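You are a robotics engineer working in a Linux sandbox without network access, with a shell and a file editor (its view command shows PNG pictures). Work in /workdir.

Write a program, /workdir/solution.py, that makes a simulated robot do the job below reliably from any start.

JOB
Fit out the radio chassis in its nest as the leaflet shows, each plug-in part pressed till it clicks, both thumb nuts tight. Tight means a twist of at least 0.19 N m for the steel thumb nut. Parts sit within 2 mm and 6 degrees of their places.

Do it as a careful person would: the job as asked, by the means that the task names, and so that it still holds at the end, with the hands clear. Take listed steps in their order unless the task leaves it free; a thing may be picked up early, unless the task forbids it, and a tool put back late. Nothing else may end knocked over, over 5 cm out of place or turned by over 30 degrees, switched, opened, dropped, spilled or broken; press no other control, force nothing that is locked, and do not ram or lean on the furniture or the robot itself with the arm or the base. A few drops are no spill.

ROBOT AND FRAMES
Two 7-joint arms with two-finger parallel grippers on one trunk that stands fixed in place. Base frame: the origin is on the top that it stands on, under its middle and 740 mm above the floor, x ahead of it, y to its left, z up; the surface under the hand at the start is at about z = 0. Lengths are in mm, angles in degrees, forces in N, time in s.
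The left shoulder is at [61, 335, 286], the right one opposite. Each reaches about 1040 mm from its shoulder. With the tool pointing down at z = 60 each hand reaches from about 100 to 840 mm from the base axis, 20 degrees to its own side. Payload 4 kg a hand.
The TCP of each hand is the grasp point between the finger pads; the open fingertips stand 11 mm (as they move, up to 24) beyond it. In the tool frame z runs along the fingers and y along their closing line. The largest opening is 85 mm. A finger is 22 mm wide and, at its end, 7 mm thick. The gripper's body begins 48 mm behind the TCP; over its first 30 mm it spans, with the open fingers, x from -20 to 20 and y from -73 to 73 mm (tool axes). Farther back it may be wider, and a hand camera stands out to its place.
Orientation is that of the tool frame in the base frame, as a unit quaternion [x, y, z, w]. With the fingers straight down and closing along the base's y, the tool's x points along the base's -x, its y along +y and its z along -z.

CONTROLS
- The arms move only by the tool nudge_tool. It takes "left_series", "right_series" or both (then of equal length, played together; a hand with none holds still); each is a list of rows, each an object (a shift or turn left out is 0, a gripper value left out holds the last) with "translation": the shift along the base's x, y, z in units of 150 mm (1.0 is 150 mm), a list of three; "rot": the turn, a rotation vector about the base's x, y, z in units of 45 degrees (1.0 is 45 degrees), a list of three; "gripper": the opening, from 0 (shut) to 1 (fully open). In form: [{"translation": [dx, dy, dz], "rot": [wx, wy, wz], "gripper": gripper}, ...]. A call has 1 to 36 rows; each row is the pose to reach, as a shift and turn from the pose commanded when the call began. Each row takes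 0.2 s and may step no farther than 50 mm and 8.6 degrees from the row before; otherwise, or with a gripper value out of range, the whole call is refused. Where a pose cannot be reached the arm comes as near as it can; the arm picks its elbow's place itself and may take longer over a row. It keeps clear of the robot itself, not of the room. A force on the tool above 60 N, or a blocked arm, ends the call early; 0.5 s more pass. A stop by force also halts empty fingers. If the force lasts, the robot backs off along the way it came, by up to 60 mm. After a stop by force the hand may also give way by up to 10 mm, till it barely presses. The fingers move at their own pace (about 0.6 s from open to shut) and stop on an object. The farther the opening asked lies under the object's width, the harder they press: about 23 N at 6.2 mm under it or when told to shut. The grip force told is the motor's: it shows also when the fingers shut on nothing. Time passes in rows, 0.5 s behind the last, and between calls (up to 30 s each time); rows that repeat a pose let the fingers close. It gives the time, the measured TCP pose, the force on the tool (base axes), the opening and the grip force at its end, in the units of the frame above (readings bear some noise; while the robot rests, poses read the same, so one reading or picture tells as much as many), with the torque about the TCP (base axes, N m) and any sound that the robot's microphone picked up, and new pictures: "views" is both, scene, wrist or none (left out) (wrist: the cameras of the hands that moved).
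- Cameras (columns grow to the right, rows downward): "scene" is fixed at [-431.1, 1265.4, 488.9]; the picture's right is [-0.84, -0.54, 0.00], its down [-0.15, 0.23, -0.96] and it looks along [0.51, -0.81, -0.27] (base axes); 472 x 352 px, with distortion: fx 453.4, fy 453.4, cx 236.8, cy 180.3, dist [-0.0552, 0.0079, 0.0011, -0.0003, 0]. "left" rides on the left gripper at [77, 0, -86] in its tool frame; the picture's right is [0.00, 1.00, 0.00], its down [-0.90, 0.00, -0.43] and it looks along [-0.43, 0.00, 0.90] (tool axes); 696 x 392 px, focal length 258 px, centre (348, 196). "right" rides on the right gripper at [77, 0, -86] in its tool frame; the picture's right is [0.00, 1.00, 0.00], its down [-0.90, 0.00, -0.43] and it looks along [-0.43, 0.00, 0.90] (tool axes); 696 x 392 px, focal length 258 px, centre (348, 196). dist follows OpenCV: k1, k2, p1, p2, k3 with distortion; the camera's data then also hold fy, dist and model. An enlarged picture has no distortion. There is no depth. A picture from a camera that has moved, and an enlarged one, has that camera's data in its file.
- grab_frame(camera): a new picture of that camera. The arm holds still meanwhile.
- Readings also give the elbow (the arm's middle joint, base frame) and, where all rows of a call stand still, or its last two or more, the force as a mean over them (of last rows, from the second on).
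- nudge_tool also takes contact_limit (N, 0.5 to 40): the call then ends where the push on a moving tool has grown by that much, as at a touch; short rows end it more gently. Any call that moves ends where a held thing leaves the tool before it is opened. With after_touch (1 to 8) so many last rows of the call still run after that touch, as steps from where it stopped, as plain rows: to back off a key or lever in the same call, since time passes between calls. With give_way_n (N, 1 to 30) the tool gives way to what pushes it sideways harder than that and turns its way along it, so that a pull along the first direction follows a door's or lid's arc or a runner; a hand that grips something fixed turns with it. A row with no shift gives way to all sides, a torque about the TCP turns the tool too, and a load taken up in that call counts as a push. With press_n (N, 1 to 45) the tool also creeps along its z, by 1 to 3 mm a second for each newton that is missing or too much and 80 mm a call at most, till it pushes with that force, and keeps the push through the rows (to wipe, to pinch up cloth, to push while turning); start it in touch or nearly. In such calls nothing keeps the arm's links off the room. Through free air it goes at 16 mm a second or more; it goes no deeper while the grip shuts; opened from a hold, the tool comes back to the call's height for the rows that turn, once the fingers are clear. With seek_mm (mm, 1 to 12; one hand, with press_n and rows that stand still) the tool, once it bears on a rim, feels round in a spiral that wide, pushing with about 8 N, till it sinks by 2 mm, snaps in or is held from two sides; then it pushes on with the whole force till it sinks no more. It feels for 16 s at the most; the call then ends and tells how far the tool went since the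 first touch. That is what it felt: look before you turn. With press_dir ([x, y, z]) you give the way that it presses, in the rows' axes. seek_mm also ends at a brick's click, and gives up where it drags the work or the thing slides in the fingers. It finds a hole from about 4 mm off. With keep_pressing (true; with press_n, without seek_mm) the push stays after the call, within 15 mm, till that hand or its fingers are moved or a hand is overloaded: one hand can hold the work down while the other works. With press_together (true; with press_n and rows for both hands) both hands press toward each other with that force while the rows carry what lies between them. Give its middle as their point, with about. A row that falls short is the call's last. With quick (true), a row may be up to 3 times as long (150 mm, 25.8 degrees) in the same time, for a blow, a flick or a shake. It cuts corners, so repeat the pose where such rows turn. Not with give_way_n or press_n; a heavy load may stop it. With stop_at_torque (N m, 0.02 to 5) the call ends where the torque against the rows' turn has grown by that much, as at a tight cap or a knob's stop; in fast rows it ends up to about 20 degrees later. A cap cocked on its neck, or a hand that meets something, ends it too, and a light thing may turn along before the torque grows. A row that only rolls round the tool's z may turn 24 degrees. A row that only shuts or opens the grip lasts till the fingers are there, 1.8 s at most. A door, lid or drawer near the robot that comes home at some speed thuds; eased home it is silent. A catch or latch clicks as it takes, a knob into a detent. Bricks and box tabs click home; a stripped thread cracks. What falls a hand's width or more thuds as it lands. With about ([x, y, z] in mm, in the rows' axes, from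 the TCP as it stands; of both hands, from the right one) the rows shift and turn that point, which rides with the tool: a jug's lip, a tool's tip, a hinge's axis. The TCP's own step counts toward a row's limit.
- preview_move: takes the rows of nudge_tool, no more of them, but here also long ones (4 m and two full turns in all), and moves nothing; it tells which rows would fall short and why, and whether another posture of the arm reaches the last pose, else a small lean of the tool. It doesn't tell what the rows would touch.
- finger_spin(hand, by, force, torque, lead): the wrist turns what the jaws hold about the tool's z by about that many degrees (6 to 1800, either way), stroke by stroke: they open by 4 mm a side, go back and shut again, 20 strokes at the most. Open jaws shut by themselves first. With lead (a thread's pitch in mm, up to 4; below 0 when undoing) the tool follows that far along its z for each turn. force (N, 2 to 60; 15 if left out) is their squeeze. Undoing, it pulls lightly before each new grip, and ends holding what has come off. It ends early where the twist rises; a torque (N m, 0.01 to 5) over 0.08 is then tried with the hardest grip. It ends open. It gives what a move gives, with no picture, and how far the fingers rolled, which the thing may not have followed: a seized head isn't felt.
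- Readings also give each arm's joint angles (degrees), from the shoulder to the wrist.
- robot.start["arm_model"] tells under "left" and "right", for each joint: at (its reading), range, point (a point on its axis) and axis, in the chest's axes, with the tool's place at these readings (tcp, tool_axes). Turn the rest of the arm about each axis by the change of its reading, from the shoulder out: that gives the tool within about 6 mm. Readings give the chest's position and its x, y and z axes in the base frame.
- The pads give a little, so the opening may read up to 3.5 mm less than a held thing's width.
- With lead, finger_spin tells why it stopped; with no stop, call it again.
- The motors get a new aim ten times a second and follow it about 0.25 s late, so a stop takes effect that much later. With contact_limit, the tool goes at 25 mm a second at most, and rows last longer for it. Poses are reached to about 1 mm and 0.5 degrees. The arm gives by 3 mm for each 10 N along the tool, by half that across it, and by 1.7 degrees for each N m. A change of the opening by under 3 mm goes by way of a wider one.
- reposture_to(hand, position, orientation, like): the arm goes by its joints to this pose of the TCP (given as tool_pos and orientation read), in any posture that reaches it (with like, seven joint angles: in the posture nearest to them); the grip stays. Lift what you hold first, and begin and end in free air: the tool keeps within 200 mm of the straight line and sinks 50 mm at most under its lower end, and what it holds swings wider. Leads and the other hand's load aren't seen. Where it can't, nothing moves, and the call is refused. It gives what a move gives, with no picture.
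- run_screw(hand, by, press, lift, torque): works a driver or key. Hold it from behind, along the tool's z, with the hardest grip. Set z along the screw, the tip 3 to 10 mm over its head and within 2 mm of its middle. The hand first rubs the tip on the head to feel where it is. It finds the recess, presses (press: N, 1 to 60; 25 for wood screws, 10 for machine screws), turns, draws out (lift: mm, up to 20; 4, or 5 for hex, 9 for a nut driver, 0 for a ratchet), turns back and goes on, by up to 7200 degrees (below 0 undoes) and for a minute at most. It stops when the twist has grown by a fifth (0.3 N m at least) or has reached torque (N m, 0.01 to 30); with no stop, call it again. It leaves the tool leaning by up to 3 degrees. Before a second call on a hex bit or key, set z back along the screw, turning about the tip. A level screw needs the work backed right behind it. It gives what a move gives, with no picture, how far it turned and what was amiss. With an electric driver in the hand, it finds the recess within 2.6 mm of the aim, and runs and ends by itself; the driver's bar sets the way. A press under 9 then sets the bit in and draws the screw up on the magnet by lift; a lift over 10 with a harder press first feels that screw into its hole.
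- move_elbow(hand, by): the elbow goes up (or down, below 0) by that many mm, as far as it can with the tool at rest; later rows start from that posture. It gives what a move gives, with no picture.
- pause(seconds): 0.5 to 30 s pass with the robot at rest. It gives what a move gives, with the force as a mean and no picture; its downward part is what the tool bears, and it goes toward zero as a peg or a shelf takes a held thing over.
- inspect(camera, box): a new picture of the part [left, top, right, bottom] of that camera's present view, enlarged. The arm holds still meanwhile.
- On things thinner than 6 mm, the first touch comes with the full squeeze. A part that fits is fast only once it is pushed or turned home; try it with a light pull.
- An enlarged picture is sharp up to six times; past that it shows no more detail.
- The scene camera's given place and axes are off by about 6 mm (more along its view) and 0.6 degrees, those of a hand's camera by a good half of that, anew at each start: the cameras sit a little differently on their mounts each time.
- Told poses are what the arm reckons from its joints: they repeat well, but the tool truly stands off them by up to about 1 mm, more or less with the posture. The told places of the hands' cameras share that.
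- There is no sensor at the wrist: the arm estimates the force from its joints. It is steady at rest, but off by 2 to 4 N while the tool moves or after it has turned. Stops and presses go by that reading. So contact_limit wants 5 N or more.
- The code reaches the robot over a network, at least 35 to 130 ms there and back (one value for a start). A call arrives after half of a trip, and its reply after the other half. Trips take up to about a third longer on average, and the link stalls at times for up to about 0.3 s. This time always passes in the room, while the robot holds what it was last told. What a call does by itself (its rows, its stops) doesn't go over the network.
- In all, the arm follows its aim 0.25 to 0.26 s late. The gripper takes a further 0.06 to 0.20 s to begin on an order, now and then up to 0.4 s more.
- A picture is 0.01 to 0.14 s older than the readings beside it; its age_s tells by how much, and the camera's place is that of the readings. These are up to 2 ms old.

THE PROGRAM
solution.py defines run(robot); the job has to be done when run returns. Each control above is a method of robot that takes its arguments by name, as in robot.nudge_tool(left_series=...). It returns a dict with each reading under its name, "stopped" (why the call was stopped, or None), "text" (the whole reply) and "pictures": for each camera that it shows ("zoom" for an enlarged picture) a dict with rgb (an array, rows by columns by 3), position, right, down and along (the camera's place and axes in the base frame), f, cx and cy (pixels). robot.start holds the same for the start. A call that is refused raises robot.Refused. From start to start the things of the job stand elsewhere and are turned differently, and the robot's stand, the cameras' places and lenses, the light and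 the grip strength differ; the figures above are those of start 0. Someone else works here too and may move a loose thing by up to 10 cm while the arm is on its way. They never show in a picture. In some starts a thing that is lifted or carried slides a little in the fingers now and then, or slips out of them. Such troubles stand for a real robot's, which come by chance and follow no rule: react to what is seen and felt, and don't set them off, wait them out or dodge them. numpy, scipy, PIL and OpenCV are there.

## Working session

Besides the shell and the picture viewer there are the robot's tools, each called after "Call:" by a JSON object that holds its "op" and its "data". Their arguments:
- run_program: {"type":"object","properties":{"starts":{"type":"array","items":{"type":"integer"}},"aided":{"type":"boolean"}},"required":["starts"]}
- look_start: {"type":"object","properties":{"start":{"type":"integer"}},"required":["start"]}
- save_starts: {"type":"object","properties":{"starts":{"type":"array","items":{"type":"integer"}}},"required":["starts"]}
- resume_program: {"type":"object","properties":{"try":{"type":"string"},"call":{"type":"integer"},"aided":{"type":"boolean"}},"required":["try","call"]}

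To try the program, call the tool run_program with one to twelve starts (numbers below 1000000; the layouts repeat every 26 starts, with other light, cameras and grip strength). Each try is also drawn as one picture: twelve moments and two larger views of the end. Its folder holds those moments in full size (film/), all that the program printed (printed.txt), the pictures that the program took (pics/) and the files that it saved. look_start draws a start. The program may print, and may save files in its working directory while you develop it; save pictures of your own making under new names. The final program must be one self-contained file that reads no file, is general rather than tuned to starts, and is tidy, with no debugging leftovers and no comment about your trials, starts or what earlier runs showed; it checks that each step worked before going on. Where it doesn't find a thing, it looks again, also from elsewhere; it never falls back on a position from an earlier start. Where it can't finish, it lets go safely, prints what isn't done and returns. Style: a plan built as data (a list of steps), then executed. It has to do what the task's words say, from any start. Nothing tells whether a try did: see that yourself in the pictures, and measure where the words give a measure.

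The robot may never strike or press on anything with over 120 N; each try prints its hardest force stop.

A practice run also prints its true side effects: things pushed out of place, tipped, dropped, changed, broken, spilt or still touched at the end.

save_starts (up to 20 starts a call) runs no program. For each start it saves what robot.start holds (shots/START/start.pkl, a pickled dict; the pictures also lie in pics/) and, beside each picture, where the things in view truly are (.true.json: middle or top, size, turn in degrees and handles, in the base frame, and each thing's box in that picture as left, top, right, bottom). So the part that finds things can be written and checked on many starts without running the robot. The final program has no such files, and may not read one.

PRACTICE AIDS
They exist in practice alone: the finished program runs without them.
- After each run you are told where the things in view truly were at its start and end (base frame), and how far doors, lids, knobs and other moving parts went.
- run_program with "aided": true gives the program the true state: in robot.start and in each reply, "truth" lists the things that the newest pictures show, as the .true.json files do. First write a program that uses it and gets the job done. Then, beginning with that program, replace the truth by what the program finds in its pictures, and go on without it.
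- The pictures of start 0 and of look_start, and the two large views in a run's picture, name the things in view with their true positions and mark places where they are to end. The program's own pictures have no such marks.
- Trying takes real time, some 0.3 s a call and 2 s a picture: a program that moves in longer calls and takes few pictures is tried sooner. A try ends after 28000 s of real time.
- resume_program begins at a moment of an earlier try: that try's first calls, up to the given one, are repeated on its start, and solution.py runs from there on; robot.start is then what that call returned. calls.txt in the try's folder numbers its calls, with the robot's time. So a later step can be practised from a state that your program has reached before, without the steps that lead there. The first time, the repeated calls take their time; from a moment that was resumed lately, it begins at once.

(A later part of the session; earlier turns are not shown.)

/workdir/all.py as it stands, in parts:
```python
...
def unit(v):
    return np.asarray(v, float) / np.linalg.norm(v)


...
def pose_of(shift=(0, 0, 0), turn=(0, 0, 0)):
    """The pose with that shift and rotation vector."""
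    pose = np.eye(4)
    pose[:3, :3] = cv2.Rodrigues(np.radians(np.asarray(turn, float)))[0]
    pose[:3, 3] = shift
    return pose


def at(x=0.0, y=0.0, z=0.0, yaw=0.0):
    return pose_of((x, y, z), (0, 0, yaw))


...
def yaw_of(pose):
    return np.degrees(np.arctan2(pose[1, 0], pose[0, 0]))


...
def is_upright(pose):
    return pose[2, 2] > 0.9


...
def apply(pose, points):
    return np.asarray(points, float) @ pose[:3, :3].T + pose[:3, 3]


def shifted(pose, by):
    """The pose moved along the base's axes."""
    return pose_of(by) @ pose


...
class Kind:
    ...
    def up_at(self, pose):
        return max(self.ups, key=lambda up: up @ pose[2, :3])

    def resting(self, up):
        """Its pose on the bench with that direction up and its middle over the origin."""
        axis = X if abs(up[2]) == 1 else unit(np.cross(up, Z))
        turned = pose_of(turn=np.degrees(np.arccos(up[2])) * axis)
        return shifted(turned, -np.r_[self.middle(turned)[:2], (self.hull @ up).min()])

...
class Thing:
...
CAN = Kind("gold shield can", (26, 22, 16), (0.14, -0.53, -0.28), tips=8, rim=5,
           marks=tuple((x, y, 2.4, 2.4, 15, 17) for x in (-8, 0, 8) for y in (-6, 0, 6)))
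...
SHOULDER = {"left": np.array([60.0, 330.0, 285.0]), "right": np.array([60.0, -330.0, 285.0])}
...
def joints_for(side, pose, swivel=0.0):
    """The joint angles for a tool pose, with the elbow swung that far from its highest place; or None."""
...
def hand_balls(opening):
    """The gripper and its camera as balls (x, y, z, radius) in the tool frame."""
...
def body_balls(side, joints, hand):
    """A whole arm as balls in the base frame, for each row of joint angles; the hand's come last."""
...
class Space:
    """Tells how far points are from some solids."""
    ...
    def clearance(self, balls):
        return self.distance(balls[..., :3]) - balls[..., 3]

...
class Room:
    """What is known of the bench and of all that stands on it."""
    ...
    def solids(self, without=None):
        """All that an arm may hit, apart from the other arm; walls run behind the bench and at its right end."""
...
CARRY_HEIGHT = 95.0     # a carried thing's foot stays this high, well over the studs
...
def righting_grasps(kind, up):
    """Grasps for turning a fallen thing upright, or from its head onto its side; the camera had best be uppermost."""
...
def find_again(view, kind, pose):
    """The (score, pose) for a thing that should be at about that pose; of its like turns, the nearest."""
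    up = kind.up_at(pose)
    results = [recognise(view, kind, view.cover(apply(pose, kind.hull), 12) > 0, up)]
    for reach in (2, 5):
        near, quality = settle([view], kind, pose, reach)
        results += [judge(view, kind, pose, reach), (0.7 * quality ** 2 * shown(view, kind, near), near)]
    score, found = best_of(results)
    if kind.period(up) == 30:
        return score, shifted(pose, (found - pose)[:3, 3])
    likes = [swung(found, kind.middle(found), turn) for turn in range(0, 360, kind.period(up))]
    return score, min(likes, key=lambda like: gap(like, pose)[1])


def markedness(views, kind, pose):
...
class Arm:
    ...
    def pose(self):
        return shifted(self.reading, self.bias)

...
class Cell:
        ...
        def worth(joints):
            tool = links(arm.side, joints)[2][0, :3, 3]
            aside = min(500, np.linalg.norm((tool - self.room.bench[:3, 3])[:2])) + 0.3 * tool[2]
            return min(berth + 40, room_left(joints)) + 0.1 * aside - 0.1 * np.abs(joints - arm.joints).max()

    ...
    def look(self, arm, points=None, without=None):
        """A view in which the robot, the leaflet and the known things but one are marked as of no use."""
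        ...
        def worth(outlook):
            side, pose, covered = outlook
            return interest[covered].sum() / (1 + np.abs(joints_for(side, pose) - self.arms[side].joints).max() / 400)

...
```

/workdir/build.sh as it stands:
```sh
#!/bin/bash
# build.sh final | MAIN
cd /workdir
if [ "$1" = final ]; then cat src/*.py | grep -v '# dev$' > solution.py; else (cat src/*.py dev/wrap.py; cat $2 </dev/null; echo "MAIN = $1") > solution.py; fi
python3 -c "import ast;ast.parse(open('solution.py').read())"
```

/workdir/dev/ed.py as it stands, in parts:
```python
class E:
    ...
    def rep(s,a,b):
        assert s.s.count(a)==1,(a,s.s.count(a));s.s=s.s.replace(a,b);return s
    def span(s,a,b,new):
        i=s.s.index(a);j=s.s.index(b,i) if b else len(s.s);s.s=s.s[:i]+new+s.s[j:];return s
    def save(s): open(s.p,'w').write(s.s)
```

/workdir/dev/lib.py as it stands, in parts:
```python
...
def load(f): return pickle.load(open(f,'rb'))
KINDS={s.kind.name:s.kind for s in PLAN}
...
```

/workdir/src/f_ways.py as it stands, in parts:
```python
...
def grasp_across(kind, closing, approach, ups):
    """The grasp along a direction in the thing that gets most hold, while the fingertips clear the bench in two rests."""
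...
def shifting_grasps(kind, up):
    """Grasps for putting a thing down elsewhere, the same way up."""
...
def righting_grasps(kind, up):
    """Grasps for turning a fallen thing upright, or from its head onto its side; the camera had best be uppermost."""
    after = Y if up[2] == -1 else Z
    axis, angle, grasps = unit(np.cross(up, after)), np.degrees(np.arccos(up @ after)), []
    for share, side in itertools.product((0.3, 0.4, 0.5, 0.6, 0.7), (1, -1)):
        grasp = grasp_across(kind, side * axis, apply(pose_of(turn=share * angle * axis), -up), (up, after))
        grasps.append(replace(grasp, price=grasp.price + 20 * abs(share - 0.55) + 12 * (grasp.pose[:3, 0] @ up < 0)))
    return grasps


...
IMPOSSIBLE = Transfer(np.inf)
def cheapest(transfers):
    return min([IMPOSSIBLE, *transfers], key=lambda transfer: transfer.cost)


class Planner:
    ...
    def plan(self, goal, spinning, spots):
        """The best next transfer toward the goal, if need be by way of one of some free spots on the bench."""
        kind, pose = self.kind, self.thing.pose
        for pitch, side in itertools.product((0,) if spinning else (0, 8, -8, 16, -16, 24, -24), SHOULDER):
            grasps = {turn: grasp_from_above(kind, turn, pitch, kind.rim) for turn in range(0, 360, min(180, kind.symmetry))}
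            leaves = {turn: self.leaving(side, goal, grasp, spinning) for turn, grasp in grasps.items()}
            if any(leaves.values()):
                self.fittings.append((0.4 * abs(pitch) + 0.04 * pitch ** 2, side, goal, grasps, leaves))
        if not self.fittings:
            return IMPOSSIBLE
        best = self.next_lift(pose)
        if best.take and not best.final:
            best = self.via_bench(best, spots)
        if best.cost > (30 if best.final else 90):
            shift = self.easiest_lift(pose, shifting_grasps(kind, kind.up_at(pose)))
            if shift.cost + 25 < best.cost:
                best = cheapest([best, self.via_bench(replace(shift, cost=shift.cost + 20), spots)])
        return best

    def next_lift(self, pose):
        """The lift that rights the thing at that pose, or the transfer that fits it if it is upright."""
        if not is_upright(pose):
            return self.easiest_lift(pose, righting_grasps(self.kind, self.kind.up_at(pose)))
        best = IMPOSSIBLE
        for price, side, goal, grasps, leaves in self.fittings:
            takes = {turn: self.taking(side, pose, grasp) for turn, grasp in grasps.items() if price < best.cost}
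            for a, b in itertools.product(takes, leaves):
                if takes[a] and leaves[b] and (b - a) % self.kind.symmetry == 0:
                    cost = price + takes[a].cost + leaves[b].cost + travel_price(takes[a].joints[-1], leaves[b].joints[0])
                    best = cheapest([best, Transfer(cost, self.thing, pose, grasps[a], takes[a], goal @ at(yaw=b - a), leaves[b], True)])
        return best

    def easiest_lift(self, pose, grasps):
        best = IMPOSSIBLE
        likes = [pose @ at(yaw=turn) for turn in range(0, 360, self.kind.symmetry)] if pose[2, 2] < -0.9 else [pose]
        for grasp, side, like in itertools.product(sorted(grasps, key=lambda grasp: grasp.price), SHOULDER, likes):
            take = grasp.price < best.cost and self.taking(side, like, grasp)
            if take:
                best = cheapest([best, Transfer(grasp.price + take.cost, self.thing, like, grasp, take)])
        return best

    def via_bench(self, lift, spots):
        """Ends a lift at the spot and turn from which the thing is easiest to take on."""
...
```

```bash
cd /workdir/dev; python3 b4.py; cat > b6.py <<'EOF'
from lib import *
r=load(glob.glob('/workdir/runs/025_start106/*room.pkl')[0])[0];room=Room(r[0],r[1]);room.things=[Thing(KINDS[n],p) for n,p in r[2]]
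for t in room.things: print(t.kind.name,t.pose[:3,3].round())
print(room.bench[:3,3],yaw_of(room.bench),room.leaflet[:3,3])
k=CAN;th=next(t for t in room.things if t.kind is k);up=Y
sp=Space(room.solids(without=th));g=righting_grasps(k,up)[6]
for s in SHOULDER:
  for y in range(0,360,45):
    T=at(312,10,0,y)@k.resting(g.up)@g.pose
    o=[]
    for sw in (0,20,-20,40,-40,60,-60):
        j=joints_for(s,T,sw);j2=joints_for(s,shifted(T,95*Z),sw)
        if j is None or j2 is None: o.append('ik');continue
        b=body_balls(s,j,hand_balls(g.width+6));c=sp.clearance(b)[0];o.append((c.argmin(),round(c.min())))
    print(s,y,T[:3,2].round(1),o)
EOF
python3 b6.py | sed 's/np.int64//g'
```

```text
grey speak [0. 1. 0.] 7/3/- 19/2/19 5/3/- 17/2/5 3/7/0 15/-/1 4/-/0 16/-/0 5/32/0 17/-/0
grey speak [1. 0. 0.] 7/3/- 19/2/17 5/3/- 17/2/4 3/7/0 15/-/1 3/-/0 15/-/0 5/-/0 17/-/0
grey speak [-0. -0. -1.] 7/3/- 19/2/17 6/3/- 18/2/4 4/7/0 16/-/1 3/-/0 15/-/0 5/34/0 17/-/0
silver tun [0. 1. 0.] 8/3/- 20/2/15 6/3/- 18/2/5 4/7/0 16/-/0 4/-/0 16/-/0 6/-/0 18/-/0
silver tun [1. 0. 0.] 8/3/- 20/2/- 6/3/- 18/2/- 4/-/2 16/11/2 4/-/2 16/-/2 6/-/2 18/-/2
silver tun [-0. -0. -1.] 8/3/- 20/2/16 6/3/- 18/2/4 4/8/0 16/-/1 4/-/0 16/-/0 6/-/0 18/-/0
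gold shiel [0. 1. 0.] 7/3/- 19/2/- 5/3/- 17/2/- 3/-/0 15/-/1 3/-/0 15/-/0 5/-/0 17/-/0
gold shiel [1. 0. 0.] 7/3/- 19/2/- 5/3/- 17/2/- 3/-/0 15/-/1 3/-/0 15/-/0 5/-/0 17/-/0
gold shiel [-0. -0. -1.] 7/3/- 19/2/- 5/3/- 17/2/- 3/-/0 15/-/1 3/-/0 15/-/0 5/-/0 17/-/0
black heat [0. 1. 0.] 7/3/- 19/2/21 5/3/- 17/2/7 3/7/0 15/-/1 3/-/0 15/-/0 5/-/0 17/-/0
black heat [1. 0. 0.] 8/3/- 20/2/- 6/3/- 18/2/- 4/-/3 16/12/3 4/-/3 16/-/3 6/-/3 18/-/3
black heat [-0. -0. -1.] 7/3/- 19/2/20 5/3/- 17/2/7 3/7/0 15/-/1 3/-/0 15/-/0 5/32/0 17/-/0
red blade  [0. 1. 0.] 22/3/- 34/2/- 23/3/- 35/2/- 10/-/4 22/-/5 9/-/4 21/-/4 10/-/4 22/-/4
red blade  [1. 0. 0.] 7/-/- 19/-/- 5/-/- 17/-/- 3/-/- 15/-/- 3/-/- 15/-/- 5/-/- 17/-/-
red blade  [-0. -0. -1.] 12/3/- 24/2/- 11/3/- 23/3/- 10/-/7 22/-/8 21/-/7 33/-/7 20/-/8 32/-/8
orange rel [0. 1. 0.] 7/5/- 19/4/- 5/6/- 17/4/- 3/-/- 15/-/- 3/-/- 15/-/- 5/-/- 17/-/-
orange rel [-0. -0. -1.] 7/4/- 19/3/- 5/4/- 17/3/- 3/-/- 15/-/- 3/-/- 15/-/- 5/-/- 17/-/-
steel thum [0.   0.73 0.68] 6/2/0 18/2/0 4/2/0 16/2/0 2/3/0 14/2/0 2/3/0 14/2/0 4/3/0 16/2/0
steel thum [0. 1. 0.] 6/3/- 18/2/- 4/3/- 16/2/- 2/-/0 14/-/1 2/-/0 14/-/0 4/-/0 16/-/0
steel thum [-0. -0. -1.] 8/3/- 20/2/- 7/3/- 19/2/- 5/-/0 17/-/2 3/-/0 15/-/0 4/-/0 16/-/0
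white spac [0. 1. 0.] 7/10/- 19/9/- 6/11/- 18/9/- 4/-/- 16/-/- 4/-/- 16/-/- 5/-/- 17/-/-
chassis [292. 160.   0.]
green main board [293. 382.  13.]
hold-down bridge [389. -56.   0.]
silver tuner [162. 118.   0.]
yellow phone connector [401. 470.   0.]
orange relay [216. -98.   0.]
steel thumb nut [120. -25.   0.]
steel thumb nut [430. 150.   0.]
white spacer [249. 523.   0.]
white spacer [367. 507.   0.]
black heat sink [ 518. -115.    0.]
blue wireless module [ 318. -152.    0.]
orange relay [ 391. -261.    0.]
green blade fuse [ 470. -330.    0.]
brown power connector [182. 478.   0.]
gold shield can [ 79. 102.   0.]
grey speaker connector [143. 566.   0.]
red blade fuse [440.  57.   0.]
[346.55 161.14   0.  ] -0.05932499405977348 [607.64 189.44  -0.01]
left 0 [ 0.  -0.6 -0.8] ['ik', ((8), -10), 'ik', ((8), -10), ((8), -10), ((8), -10), ((8), -10)]
left 45 [ 0.4 -0.4 -0.8] ['ik', 'ik', 'ik', 'ik', 'ik', 'ik', 'ik']
left 90 [ 0.6 -0.  -0.8] ['ik', 'ik', ((22), 3), ((22), 3), 'ik', ((22), 3), 'ik']
left 135 [ 0.4  0.4 -0.8] [((22), 3), ((22), 3), ((22), 3), ((22), 3), ((3), -24), ((22), 3), ((3), -58)]
left 180 [ 0.   0.6 -0.8] [((22), 3), ((22), 3), ((22), 3), ((22), 3), ((22), 3), ((22), 3), ((22), 3)]
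left 225 [-0.4  0.4 -0.8] [((40), 3), ((40), 3), ((40), 3), ((40), 3), ((40), 3), ((40), 3), ((40), 3)]
left 270 [-0.6  0.  -0.8] [((40), 3), ((40), 3), ((40), 3), ((40), 3), ((40), 3), ((40), 3), ((40), 3)]
left 315 [-0.4 -0.4 -0.8] [((40), 3), ((40), 3), ((40), 3), ((40), 3), ((40), 3), ((40), 3), ((40), 3)]
right 0 [ 0.  -0.6 -0.8] [((8), -10), ((8), -10), ((8), -10), ((8), -10), ((8), -10), ((8), -10), ((8), -10)]
right 45 [ 0.4 -0.4 -0.8] [((15), -3), ((15), -3), ((15), -3), ((3), -22), ((15), -3), ((3), -56), ((15), -3)]
right 90 [ 0.6 -0.  -0.8] [((22), 3), ((22), 3), ((22), 3), ((3), -73), ((22), 3), 'ik', ((22), 3)]
right 135 [ 0.4  0.4 -0.8] ['ik', 'ik', 'ik', 'ik', 'ik', 'ik', 'ik']
right 180 [ 0.   0.6 -0.8] ['ik', ((22), 3), ((22), 3), ((22), 3), ((3), -12), ((22), 3), ((3), -74)]
right 225 [-0.4  0.4 -0.8] [((40), 3), ((40), 3), ((40), 3), ((40), 3), ((3), 1), ((40), 3), ((3), -56)]
right 270 [-0.6  0.  -0.8] [((40), 3), ((40), 3), ((40), 3), ((40), 3), ((40), 3), ((40), 3), ((40), 3)]
right 315 [-0.4 -0.4 -0.8] [((40), 3), ((40), 3), ((40), 3), ((40), 3), ((40), 3), ((40), 3), ((40), 3)]
```

```bash
cd /workdir/dev; cat > b6.py <<'EOF'
from lib import *
r=load(glob.glob('/workdir/runs/025_start106/*room.pkl')[0])[0];room=Room(r[0],r[1]);room.things=[Thing(KINDS[n],p) for n,p in r[2]]
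k=CAN;th=next(t for t in room.things if t.kind is k);up=Y
sp=Space(room.solids(without=th));g=righting_grasps(k,up)[4]
for s in SHOULDER:
  for y in range(0,360,45):
    T=at(312,10,0,y)@k.resting(up)@g.pose;look=T@at(z=-75);lifted=shifted(look,(CARRY_HEIGHT+T[2,3]-look[2,3])*Z)
    o=[]
    for P in (look,shifted(T,22*Z),T,lifted):
        j=joints_for(s,P,0)
        if j is None: o.append('ik');continue
        b=body_balls(s,j,hand_balls(g.width+12));c=sp.clearance(b)[0];o.append((c.argmin(),round(c.min())))
    print(s,y,T[:3,2].round(1),o)
EOF
python3 b6.py | sed 's/np.int64//g'
```

```text
left 0 [ 0.   0.7 -0.7] [((0), 23), ((0), 23), ((34), 4), ((0), 23)]
left 45 [-0.5  0.5 -0.7] ['ik', 'ik', 'ik', 'ik']
left 90 [-0.7  0.  -0.7] [((7), -19), ((7), 9), ((7), -1), ((7), 18)]
left 135 [-0.5 -0.5 -0.7] [((0), 23), ((27), 14), ((16), 4), ((0), 23)]
left 180 [-0.  -0.7 -0.7] ['ik', ((8), 0), ((8), -19), 'ik']
left 225 [ 0.5 -0.5 -0.7] ['ik', 'ik', 'ik', 'ik']
left 270 [ 0.7 -0.  -0.7] [((7), -6), 'ik', ((34), 4), ((7), 5)]
left 315 [ 0.5  0.5 -0.7] [((7), 22), ((0), 23), ((34), 4), ((0), 23)]
right 0 [ 0.   0.7 -0.7] [((0), 23), ((0), 23), ((34), 4), ((0), 23)]
right 45 [-0.5  0.5 -0.7] [((0), 23), ((0), 23), ((16), 4), ((0), 23)]
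right 90 [-0.7  0.  -0.7] [((7), -19), ((7), 9), ((7), -1), ((7), 18)]
right 135 [-0.5 -0.5 -0.7] ['ik', 'ik', 'ik', 'ik']
right 180 [-0.  -0.7 -0.7] [((18), 1), ((8), 0), ((8), -19), ((0), 23)]
right 225 [ 0.5 -0.5 -0.7] [((7), 3), ((33), 7), ((33), -14), ((7), 14)]
right 270 [ 0.7 -0.  -0.7] [((7), -6), 'ik', 'ik', ((7), 5)]
right 315 [ 0.5  0.5 -0.7] ['ik', 'ik', 'ik', 'ik']
```

```bash
cd /workdir/dev; ls /tmp/sol_b.py; time FALL=1 SRC=/tmp/sol_b.py timeout 500 python3 blind.py 025_start106; grep -E "STEP|TROUBLE" /tmp/blind_025_start106/log.txt | cut -c1-220
```

```text
/tmp/sol_b.py
== 025_start106
Stopped: it takes too many moves. Not done: grey speaker connector into its socket; yellow phone connector into its socket; silver tuner into its socket; blue wireless module into its socket; gold shield can into its socket; black heat sink into its socket; orange relay into its socket; orange relay into its socket; green blade fuse into its socket; red blade fuse into its socket; first spacer onto its stud; second spacer onto its stud; bridge onto the spacers; first thumb nut tight; second thumb nut tight
robot time 456.65497559515467 real 24 cpu 27
not in place: ['grey speaker connector into its socket', 'yellow phone connector into its socket', 'silver tuner into its socket', 'blue wireless module into its socket', 'gold shield can into its socket', 'black heat sink into its socket', 'orange relay into its socket', 'orange relay into its socket', 'green blade fuse into its socket', 'red blade fuse into its socket', 'first spacer onto its stud', 'second spacer onto its stud', 'bridge onto the spacers', 'first thumb nut tight', 'second thumb nut tight']
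[0 #0] STEP board onto the studs, red ring over the red pin right pitch 8 8 cost 9 final True [292.95 382.21  12.55] [0. 0. 1.]
[43 #16] STEP brown power connector into its socket right pitch 45 45 cost 9 final False [172.78 485.76   7.  ] [0. 1. 0.]
[82 #32] STEP brown power connector into its socket right pitch 0 0 cost 2 final True [300.  10.   0.] [0. 0. 1.]
[115 #46] STEP grey speaker connector into its socket left pitch 10 10 cost 40 final False [141.96 577.61  14.  ] [1. 0. 0.]
[157 #61] STEP grey speaker connector into its socket left pitch 0 0 cost 31 final False [312.  10.  14.] [1. 0. 0.]
[181 #74] STEP grey speaker connector into its socket left pitch 0 0 cost 30 final False [312.  10.  14.] [1. 0. 0.]
[204 #87] STEP grey speaker connector into its socket left pitch 0 0 cost 30 final False [312.  10.  14.] [1. 0. 0.]
[226 #100] STEP grey speaker connector into its socket left pitch 0 0 cost 30 final False [312.  10.  14.] [1. 0. 0.]
[249 #113] STEP grey speaker connector into its socket left pitch 0 0 cost 30 final False [312.  10.  14.] [1. 0. 0.]
[272 #126] STEP grey speaker connector into its socket left pitch 0 0 cost 30 final False [312.  10.  14.] [1. 0. 0.]
[294 #139] STEP grey speaker connector into its socket left pitch 0 0 cost 30 final False [312.  10.  14.] [1. 0. 0.]
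[317 #152] STEP grey speaker connector into its socket left pitch 0 0 cost 30 final False [312.  10.  14.] [1. 0. 0.]
[340 #165] STEP grey speaker connector into its socket left pitch 0 0 cost 30 final False [312.  10.  14.] [1. 0. 0.]
[363 #178] STEP grey speaker connector into its socket left pitch 0 0 cost 30 final False [312.  10.  14.] [1. 0. 0.]
[385 #191] STEP grey speaker connector into its socket left pitch 0 0 cost 30 final False [312.  10.  14.] [1. 0. 0.]
[408 #204] STEP grey speaker connector into its socket left pitch 0 0 cost 30 final False [312.  10.  14.] [1. 0. 0.]
[431 #217] STEP grey speaker connector into its socket left pitch 0 0 cost 30 final False [312.  10.  14.] [1. 0. 0.]
real	0m25.165s
user	0m25.524s
sys	0m1.384s
```

```bash
cd /workdir; cat dev/ed.py; python3 - <<'EOF'
import sys;sys.path.insert(0,'dev')
from ed import E
E('src/f_ways.py').rep('''    """Grasps for turning a fallen thing upright, or from its head onto its side; the camera had best be uppermost."""
    after = Y if up[2] == -1 else Z
    axis, angle, grasps = unit(np.cross(up, after)), np.degrees(np.arccos(up @ after)), []
    for share, side in itertools.product((0.3, 0.4, 0.5, 0.6, 0.7), (1, -1)):
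        grasp = grasp_across(kind, side * axis, apply(pose_of(turn=share * angle * axis), -up), (up, after))
        grasps.append(replace(grasp, price=grasp.price + 20 * abs(share - 0.55) + 12 * (grasp.pose[:3, 0] @ up < 0)))
    return grasps
''','''    """Grasps for turning a fallen thing upright, or from its head onto its side; the camera must stay off the bench."""
    after = Y if up[2] == -1 else Z
    axis, angle, grasps = unit(np.cross(up, after)), np.degrees(np.arccos(up @ after)), []
    for share, side in itertools.product((0.3, 0.4, 0.5, 0.6, 0.7), (1, -1)):
        grasp = grasp_across(kind, side * axis, apply(pose_of(turn=share * angle * axis), -up), (up, after))
        camera_up = [grasp.pose[:3, 0] @ way for way in (up, after)]
        if min(camera_up) > -0.72:
            grasps.append(replace(grasp, price=grasp.price + 20 * abs(share - 0.55) + 12 * (camera_up[0] < 0)))
    return grasps
''').rep('''        best = self.next_lift(pose)
        if best.take and not best.final:
            best = self.via_bench(best, spots)
        if best.cost > (30 if best.final else 90):
            shift = self.easiest_lift(pose, shifting_grasps(kind, kind.up_at(pose)))
            if shift.cost + 25 < best.cost:
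                best = cheapest([best, self.via_bench(replace(shift, cost=shift.cost + 20), spots)])
        return best
''','''        up = kind.up_at(pose)
        best = self.next_lift(pose) if is_upright(pose) else self.best_way_round(righting_grasps(kind, up), spots, np.inf)
        if best.cost > (30 if best.final else 90):
            shifts = [replace(grasp, price=grasp.price + 20) for grasp in shifting_grasps(kind, up)]
            best = cheapest([best, self.best_way_round(shifts, spots, best.cost - 5)])
        return best

    def best_way_round(self, grasps, spots, worth):
        """The transfer to the bench with the easiest lift that leads on, unless that lift costs more than it is worth."""
        for side in 2 * list(SHOULDER):
            pass
''').save()
EOF
git status 2>/dev/null | head -2
```

```text
class E:
    def __init__(s,path): s.p='/workdir/'+path;s.s=open(s.p).read()
    def rep(s,a,b):
        assert s.s.count(a)==1,(a,s.s.count(a));s.s=s.s.replace(a,b);return s
    def span(s,a,b,new):
        i=s.s.index(a);j=s.s.index(b,i) if b else len(s.s);s.s=s.s[:i]+new+s.s[j:];return s
    def save(s): open(s.p,'w').write(s.s)
```

```bash
cd /workdir; python3 - <<'EOF'
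import sys;sys.path.insert(0,'dev')
from ed import E
E('src/f_ways.py').span('''        up = kind.up_at(pose)
        best = self.next_lift(pose) if''','''    def next_lift(''','''        up = kind.up_at(pose)
        best = self.next_lift(pose) if is_upright(pose) else self.way_round(righting_grasps(kind, up), spots, np.inf)
        if best.cost > (30 if best.final else 90):
            shifts = [replace(grasp, price=grasp.price + 20) for grasp in shifting_grasps(kind, up)]
            best = cheapest([best, self.way_round(shifts, spots, best.cost - 5)])
        return best

    def way_round(self, grasps, spots, worth):
        """A transfer to the bench that begins with either arm's easiest lift, if that costs less than it is worth."""
        lifts = sorted((self.easiest_lift(self.thing.pose, grasps, [side]) for side in SHOULDER), key=lambda lift: lift.cost)
        transfers = (self.via_bench(lift, spots) for lift in lifts if lift.cost < worth)
        return next((transfer for transfer in transfers if transfer.take), IMPOSSIBLE)

''').rep("self.easiest_lift(pose, righting_grasps(self.kind, self.kind.up_at(pose)))","self.easiest_lift(pose, righting_grasps(self.kind, self.kind.up_at(pose)), SHOULDER)"
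).rep("def easiest_lift(self, pose, grasps):","def easiest_lift(self, pose, grasps, sides):").rep("key=lambda grasp: grasp.price), SHOULDER, likes)","key=lambda grasp: grasp.price), sides, likes)").save()
EOF
./build.sh plain_run; cp solution.py /tmp/sol_b.py; cd dev
(FALL=1 SRC=/tmp/sol_b.py timeout 550 python3 blind.py 025_start106 025_start107 > /tmp/o1.txt 2>&1 &) ; FALL=2 SRC=/tmp/sol_b.py timeout 550 python3 blind.py 025_start118 025_start120; sleep 5; cat /tmp/o1.txt;  grep -E "STEP|TROUBLE" /tmp/blind_025_start106/log.txt | cut -c1-200
```

```text
== 025_start118
All parts are fitted and both thumb nuts are tight.
robot time 2525.7701313347648 real 170 cpu 169
not in place: []
== 025_start120
All parts are fitted and both thumb nuts are tight.
robot time 2224.763170312733 real 76 cpu 249
not in place: []
== 025_start106
All parts are fitted and both thumb nuts are tight.
robot time 2071.08775647428 real 55 cpu 56
not in place: []
== 025_start107
Stopped: the orange relay is out of reach. Not done: orange relay into its socket; green blade fuse into its socket; red blade fuse into its socket; first spacer onto its stud; second spacer onto its stud; bridge onto the spacers; first thumb nut tight; second thumb nut tight
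robot time 1033.1740745703203 real 56 cpu 112
not in place: ['orange relay into its socket', 'green blade fuse into its socket', 'red blade fuse into its socket', 'first spacer onto its stud', 'second spacer onto its stud', 'bridge onto the spacers', 'first thumb nut tight', 'second thumb nut tight']
[0 #0] STEP board onto the studs, red ring over the red pin right pitch 8 8 cost 9 final True [292.95 382.21  12.55] [0. 0. 1.]
[43 #16] STEP brown power connector into its socket right pitch 45 45 cost 9 final False [172.78 485.76   7.  ] [0. 1. 0.]
[82 #32] STEP brown power connector into its socket right pitch 0 0 cost 2 final True [300.  10.   0.] [0. 0. 1.]
[115 #46] STEP grey speaker connector into its socket left pitch 10 10 cost 36 final False [141.96 577.61  14.  ] [1. 0. 0.]
[157 #61] STEP grey speaker connector into its socket left pitch 45 45 cost 11 final False [308.49  18.49  14.  ] [1. 0. 0.]
[198 #76] STEP grey speaker connector into its socket right pitch 0 0 cost 2 final True [300.  10.   0.] [0. 0. 1.]
[238 #91] STEP yellow phone connector into its socket right pitch 54 36 cost 18 final False [408.04 479.36  11.  ] [1. 0. 0.]
[279 #107] STEP yellow phone connector into its socket right pitch 0 0 cost 2 final True [160. 170.   0.] [0. 0. 1.]
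[309 #120] STEP silver tuner into its socket right pitch 45 45 cost 20 final False [176.27 113.63  21.  ] [1. 0. 0.]
[353 #136] STEP silver tuner into its socket right pitch 0 0 cost 3 final True [140. 150.   0.] [0. 0. 1.]
[388 #150] STEP blue wireless module into its socket left pitch 45 45 cost 27 final False [ 318.13 -152.05   30.  ] [-0. -0. -1.]
[444 #167] STEP blue wireless module into its socket right pitch 45 45 cost 15 final False [440.  225.    6.5] [0. 1. 0.]
[494 #184] STEP blue wireless module into its socket right pitch 0 0 cost 2 final True [160. 150.   0.] [0. 0. 1.]
[525 #198] STEP gold shield can into its socket right pitch 0 0 cost 30 final False [ 81.37 109.71  13.  ] [1. 0. 0.]
[552 #211] STEP gold shield can into its socket left pitch 45 45 cost 14 final False [305.66  15.66  13.  ] [1. 0. 0.]
[600 #228] STEP gold shield can into its socket right pitch 0 0 cost 3 final True [300.  10.   0.] [0. 0. 1.]
[640 #243] STEP black heat sink into its socket left pitch 45 45 cost 13 final False [ 518.33 -114.84   26.  ] [-0. -0. -1.]
[692 #261] STEP black heat sink into its socket right pitch 45 45 cost 15 final False [440. 243.  10.] [0. 1. 0.]
[741 #278] STEP black heat sink into its socket right pitch 0 0 cost 2 final True [140. 150.   0.] [0. 0. 1.]
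[773 #292] STEP orange relay into its socket left pitch 45 45 cost 14 final False [ 390.83 -261.09   22.  ] [-0. -0. -1.]
[823 #309] STEP orange relay into its socket right pitch 45 45 cost 14 final False [420.  221.    7.5] [0. 1. 0.]
[875 #326] STEP orange relay into its socket right pitch 0 0 cost 2 final True [160. 150.   0.] [0. 0. 1.]
[905 #340] STEP orange relay into its socket left pitch 54 36 cost 16 final False [215.94 -98.21  22.  ] [-0. -0. -1.]
[959 #356] STEP orange relay into its socket right pitch 45 45 cost 14 final False [420.  221.    7.5] [0. 1. 0.]
[1010 #373] STEP orange relay into its socket right pitch 0 0 cost 2 final True [160. 150.   0.] [0. 0. 1.]
[1041 #387] STEP green blade fuse into its socket left pitch 45 45 cost 20 final False [ 467.73 -339.55    2.5 ] [0. 1. 0.]
[1092 #404] STEP green blade fuse into its socket right pitch 0 0 cost 5 final True [160. 150.   0.] [0. 0. 1.]
[1135 #419] STEP red blade fuse into its socket right pitch 0 0 cost 41 final False [430.81  55.09   2.5 ] [0. 1. 0.]
[1167 #432] STEP red blade fuse into its socket right pitch 45 45 cost 20 final False [420.  219.5   2.5] [0. 1. 0.]
[1216 #449] STEP red blade fuse into its socket right pitch 0 0 cost 2 final True [160. 150.   0.] [0. 0. 1.]
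[1246 #463] STEP first spacer onto its stud right pitch 45 45 cost 11 final False [364.41 522.24   7.  ] [0. 1. 0.]
[1281 #478] STEP first spacer onto its stud right pitch 0 0 cost 2 final True [160. 150.   0.] [0. 0. 1.]
[1315 #494] STEP second spacer onto its stud left pitch 54 36 cost 17 final False [253.62 508.59   7.  ] [0. 1. 0.]
[1376 #511] STEP second spacer onto its stud right pitch 0 0 cost 2 final True [160. 150.   0.] [0. 0. 1.]
[1416 #528] STEP bridge onto the spacers right pitch 0 0 cost 2 final True [389.07 -55.68   0.  ] [0. 0. 1.]
[1445 #543] STEP first thumb nut tight left pitch 24 24 cost 10 final False [426.65 144.92   4.54] [0.   0.73 0.68]
[1499 #559] STEP first thumb nut tight right pitch 0 0 cost 1 final True [440. 150.   0.] [0. 0. 1.]
[1729 #586] STEP second thumb nut tight right pitch 54 36 cost 23 final False [120.11 -24.67  17.  ] [-0. -0. -1.]
[1780 #602] STEP second thumb nut tight left pitch 45 45 cost 14 final False [440.  141.5  12.3] [0. 1. 0.]
[1843 #619] STEP second thumb nut tight left pitch 0 0 cost 2 final True [440. 150.   0.] [0. 0. 1.]
```

```bash
cd /workdir; grep -E "STEP|TROUBLE" /tmp/blind_025_start107/log.txt | cut -c1-200 | tail -22 | head -12
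```

```text
[585 #844] STEP blue wireless module into its socket right pitch 0 0 cost 3 final True [110. 100.   0.] [0. 0. 1.]
[631 #860] STEP gold shield can into its socket left pitch 45 45 cost 20 final False [376.81  95.87  13.  ] [1. 0. 0.]
[687 #878] STEP gold shield can into its socket right pitch 0 0 cost 2 final True [390. 100.   0.] [0. 0. 1.]
[723 #893] STEP black heat sink into its socket left pitch 36 54 cost 30 final False [ 370.78 -136.62   26.  ] [-0. -0. -1.]
[781 #912] STEP black heat sink into its socket right pitch 45 45 cost 19 final False [390.  33.  10.] [0. 1. 0.]
[854 #932] STEP black heat sink into its socket right pitch 0 0 cost 5 final True [390. 100.   0.] [0. 0. 1.]
[893 #946] STEP orange relay into its socket left pitch 45 45 cost 20 final False [273.48 -92.7    7.5 ] [0. 1. 0.]
[949 #963] STEP orange relay into its socket right pitch 0 0 cost 2 final True [370. 100.   0.] [0. 0. 1.]
[985 #978] TROUBLE the orange relay is out of reach
[988 #982] TROUBLE the orange relay is out of reach
[992 #986] TROUBLE the orange relay is out of reach
[995 #990] TROUBLE the orange relay is out of reach
```

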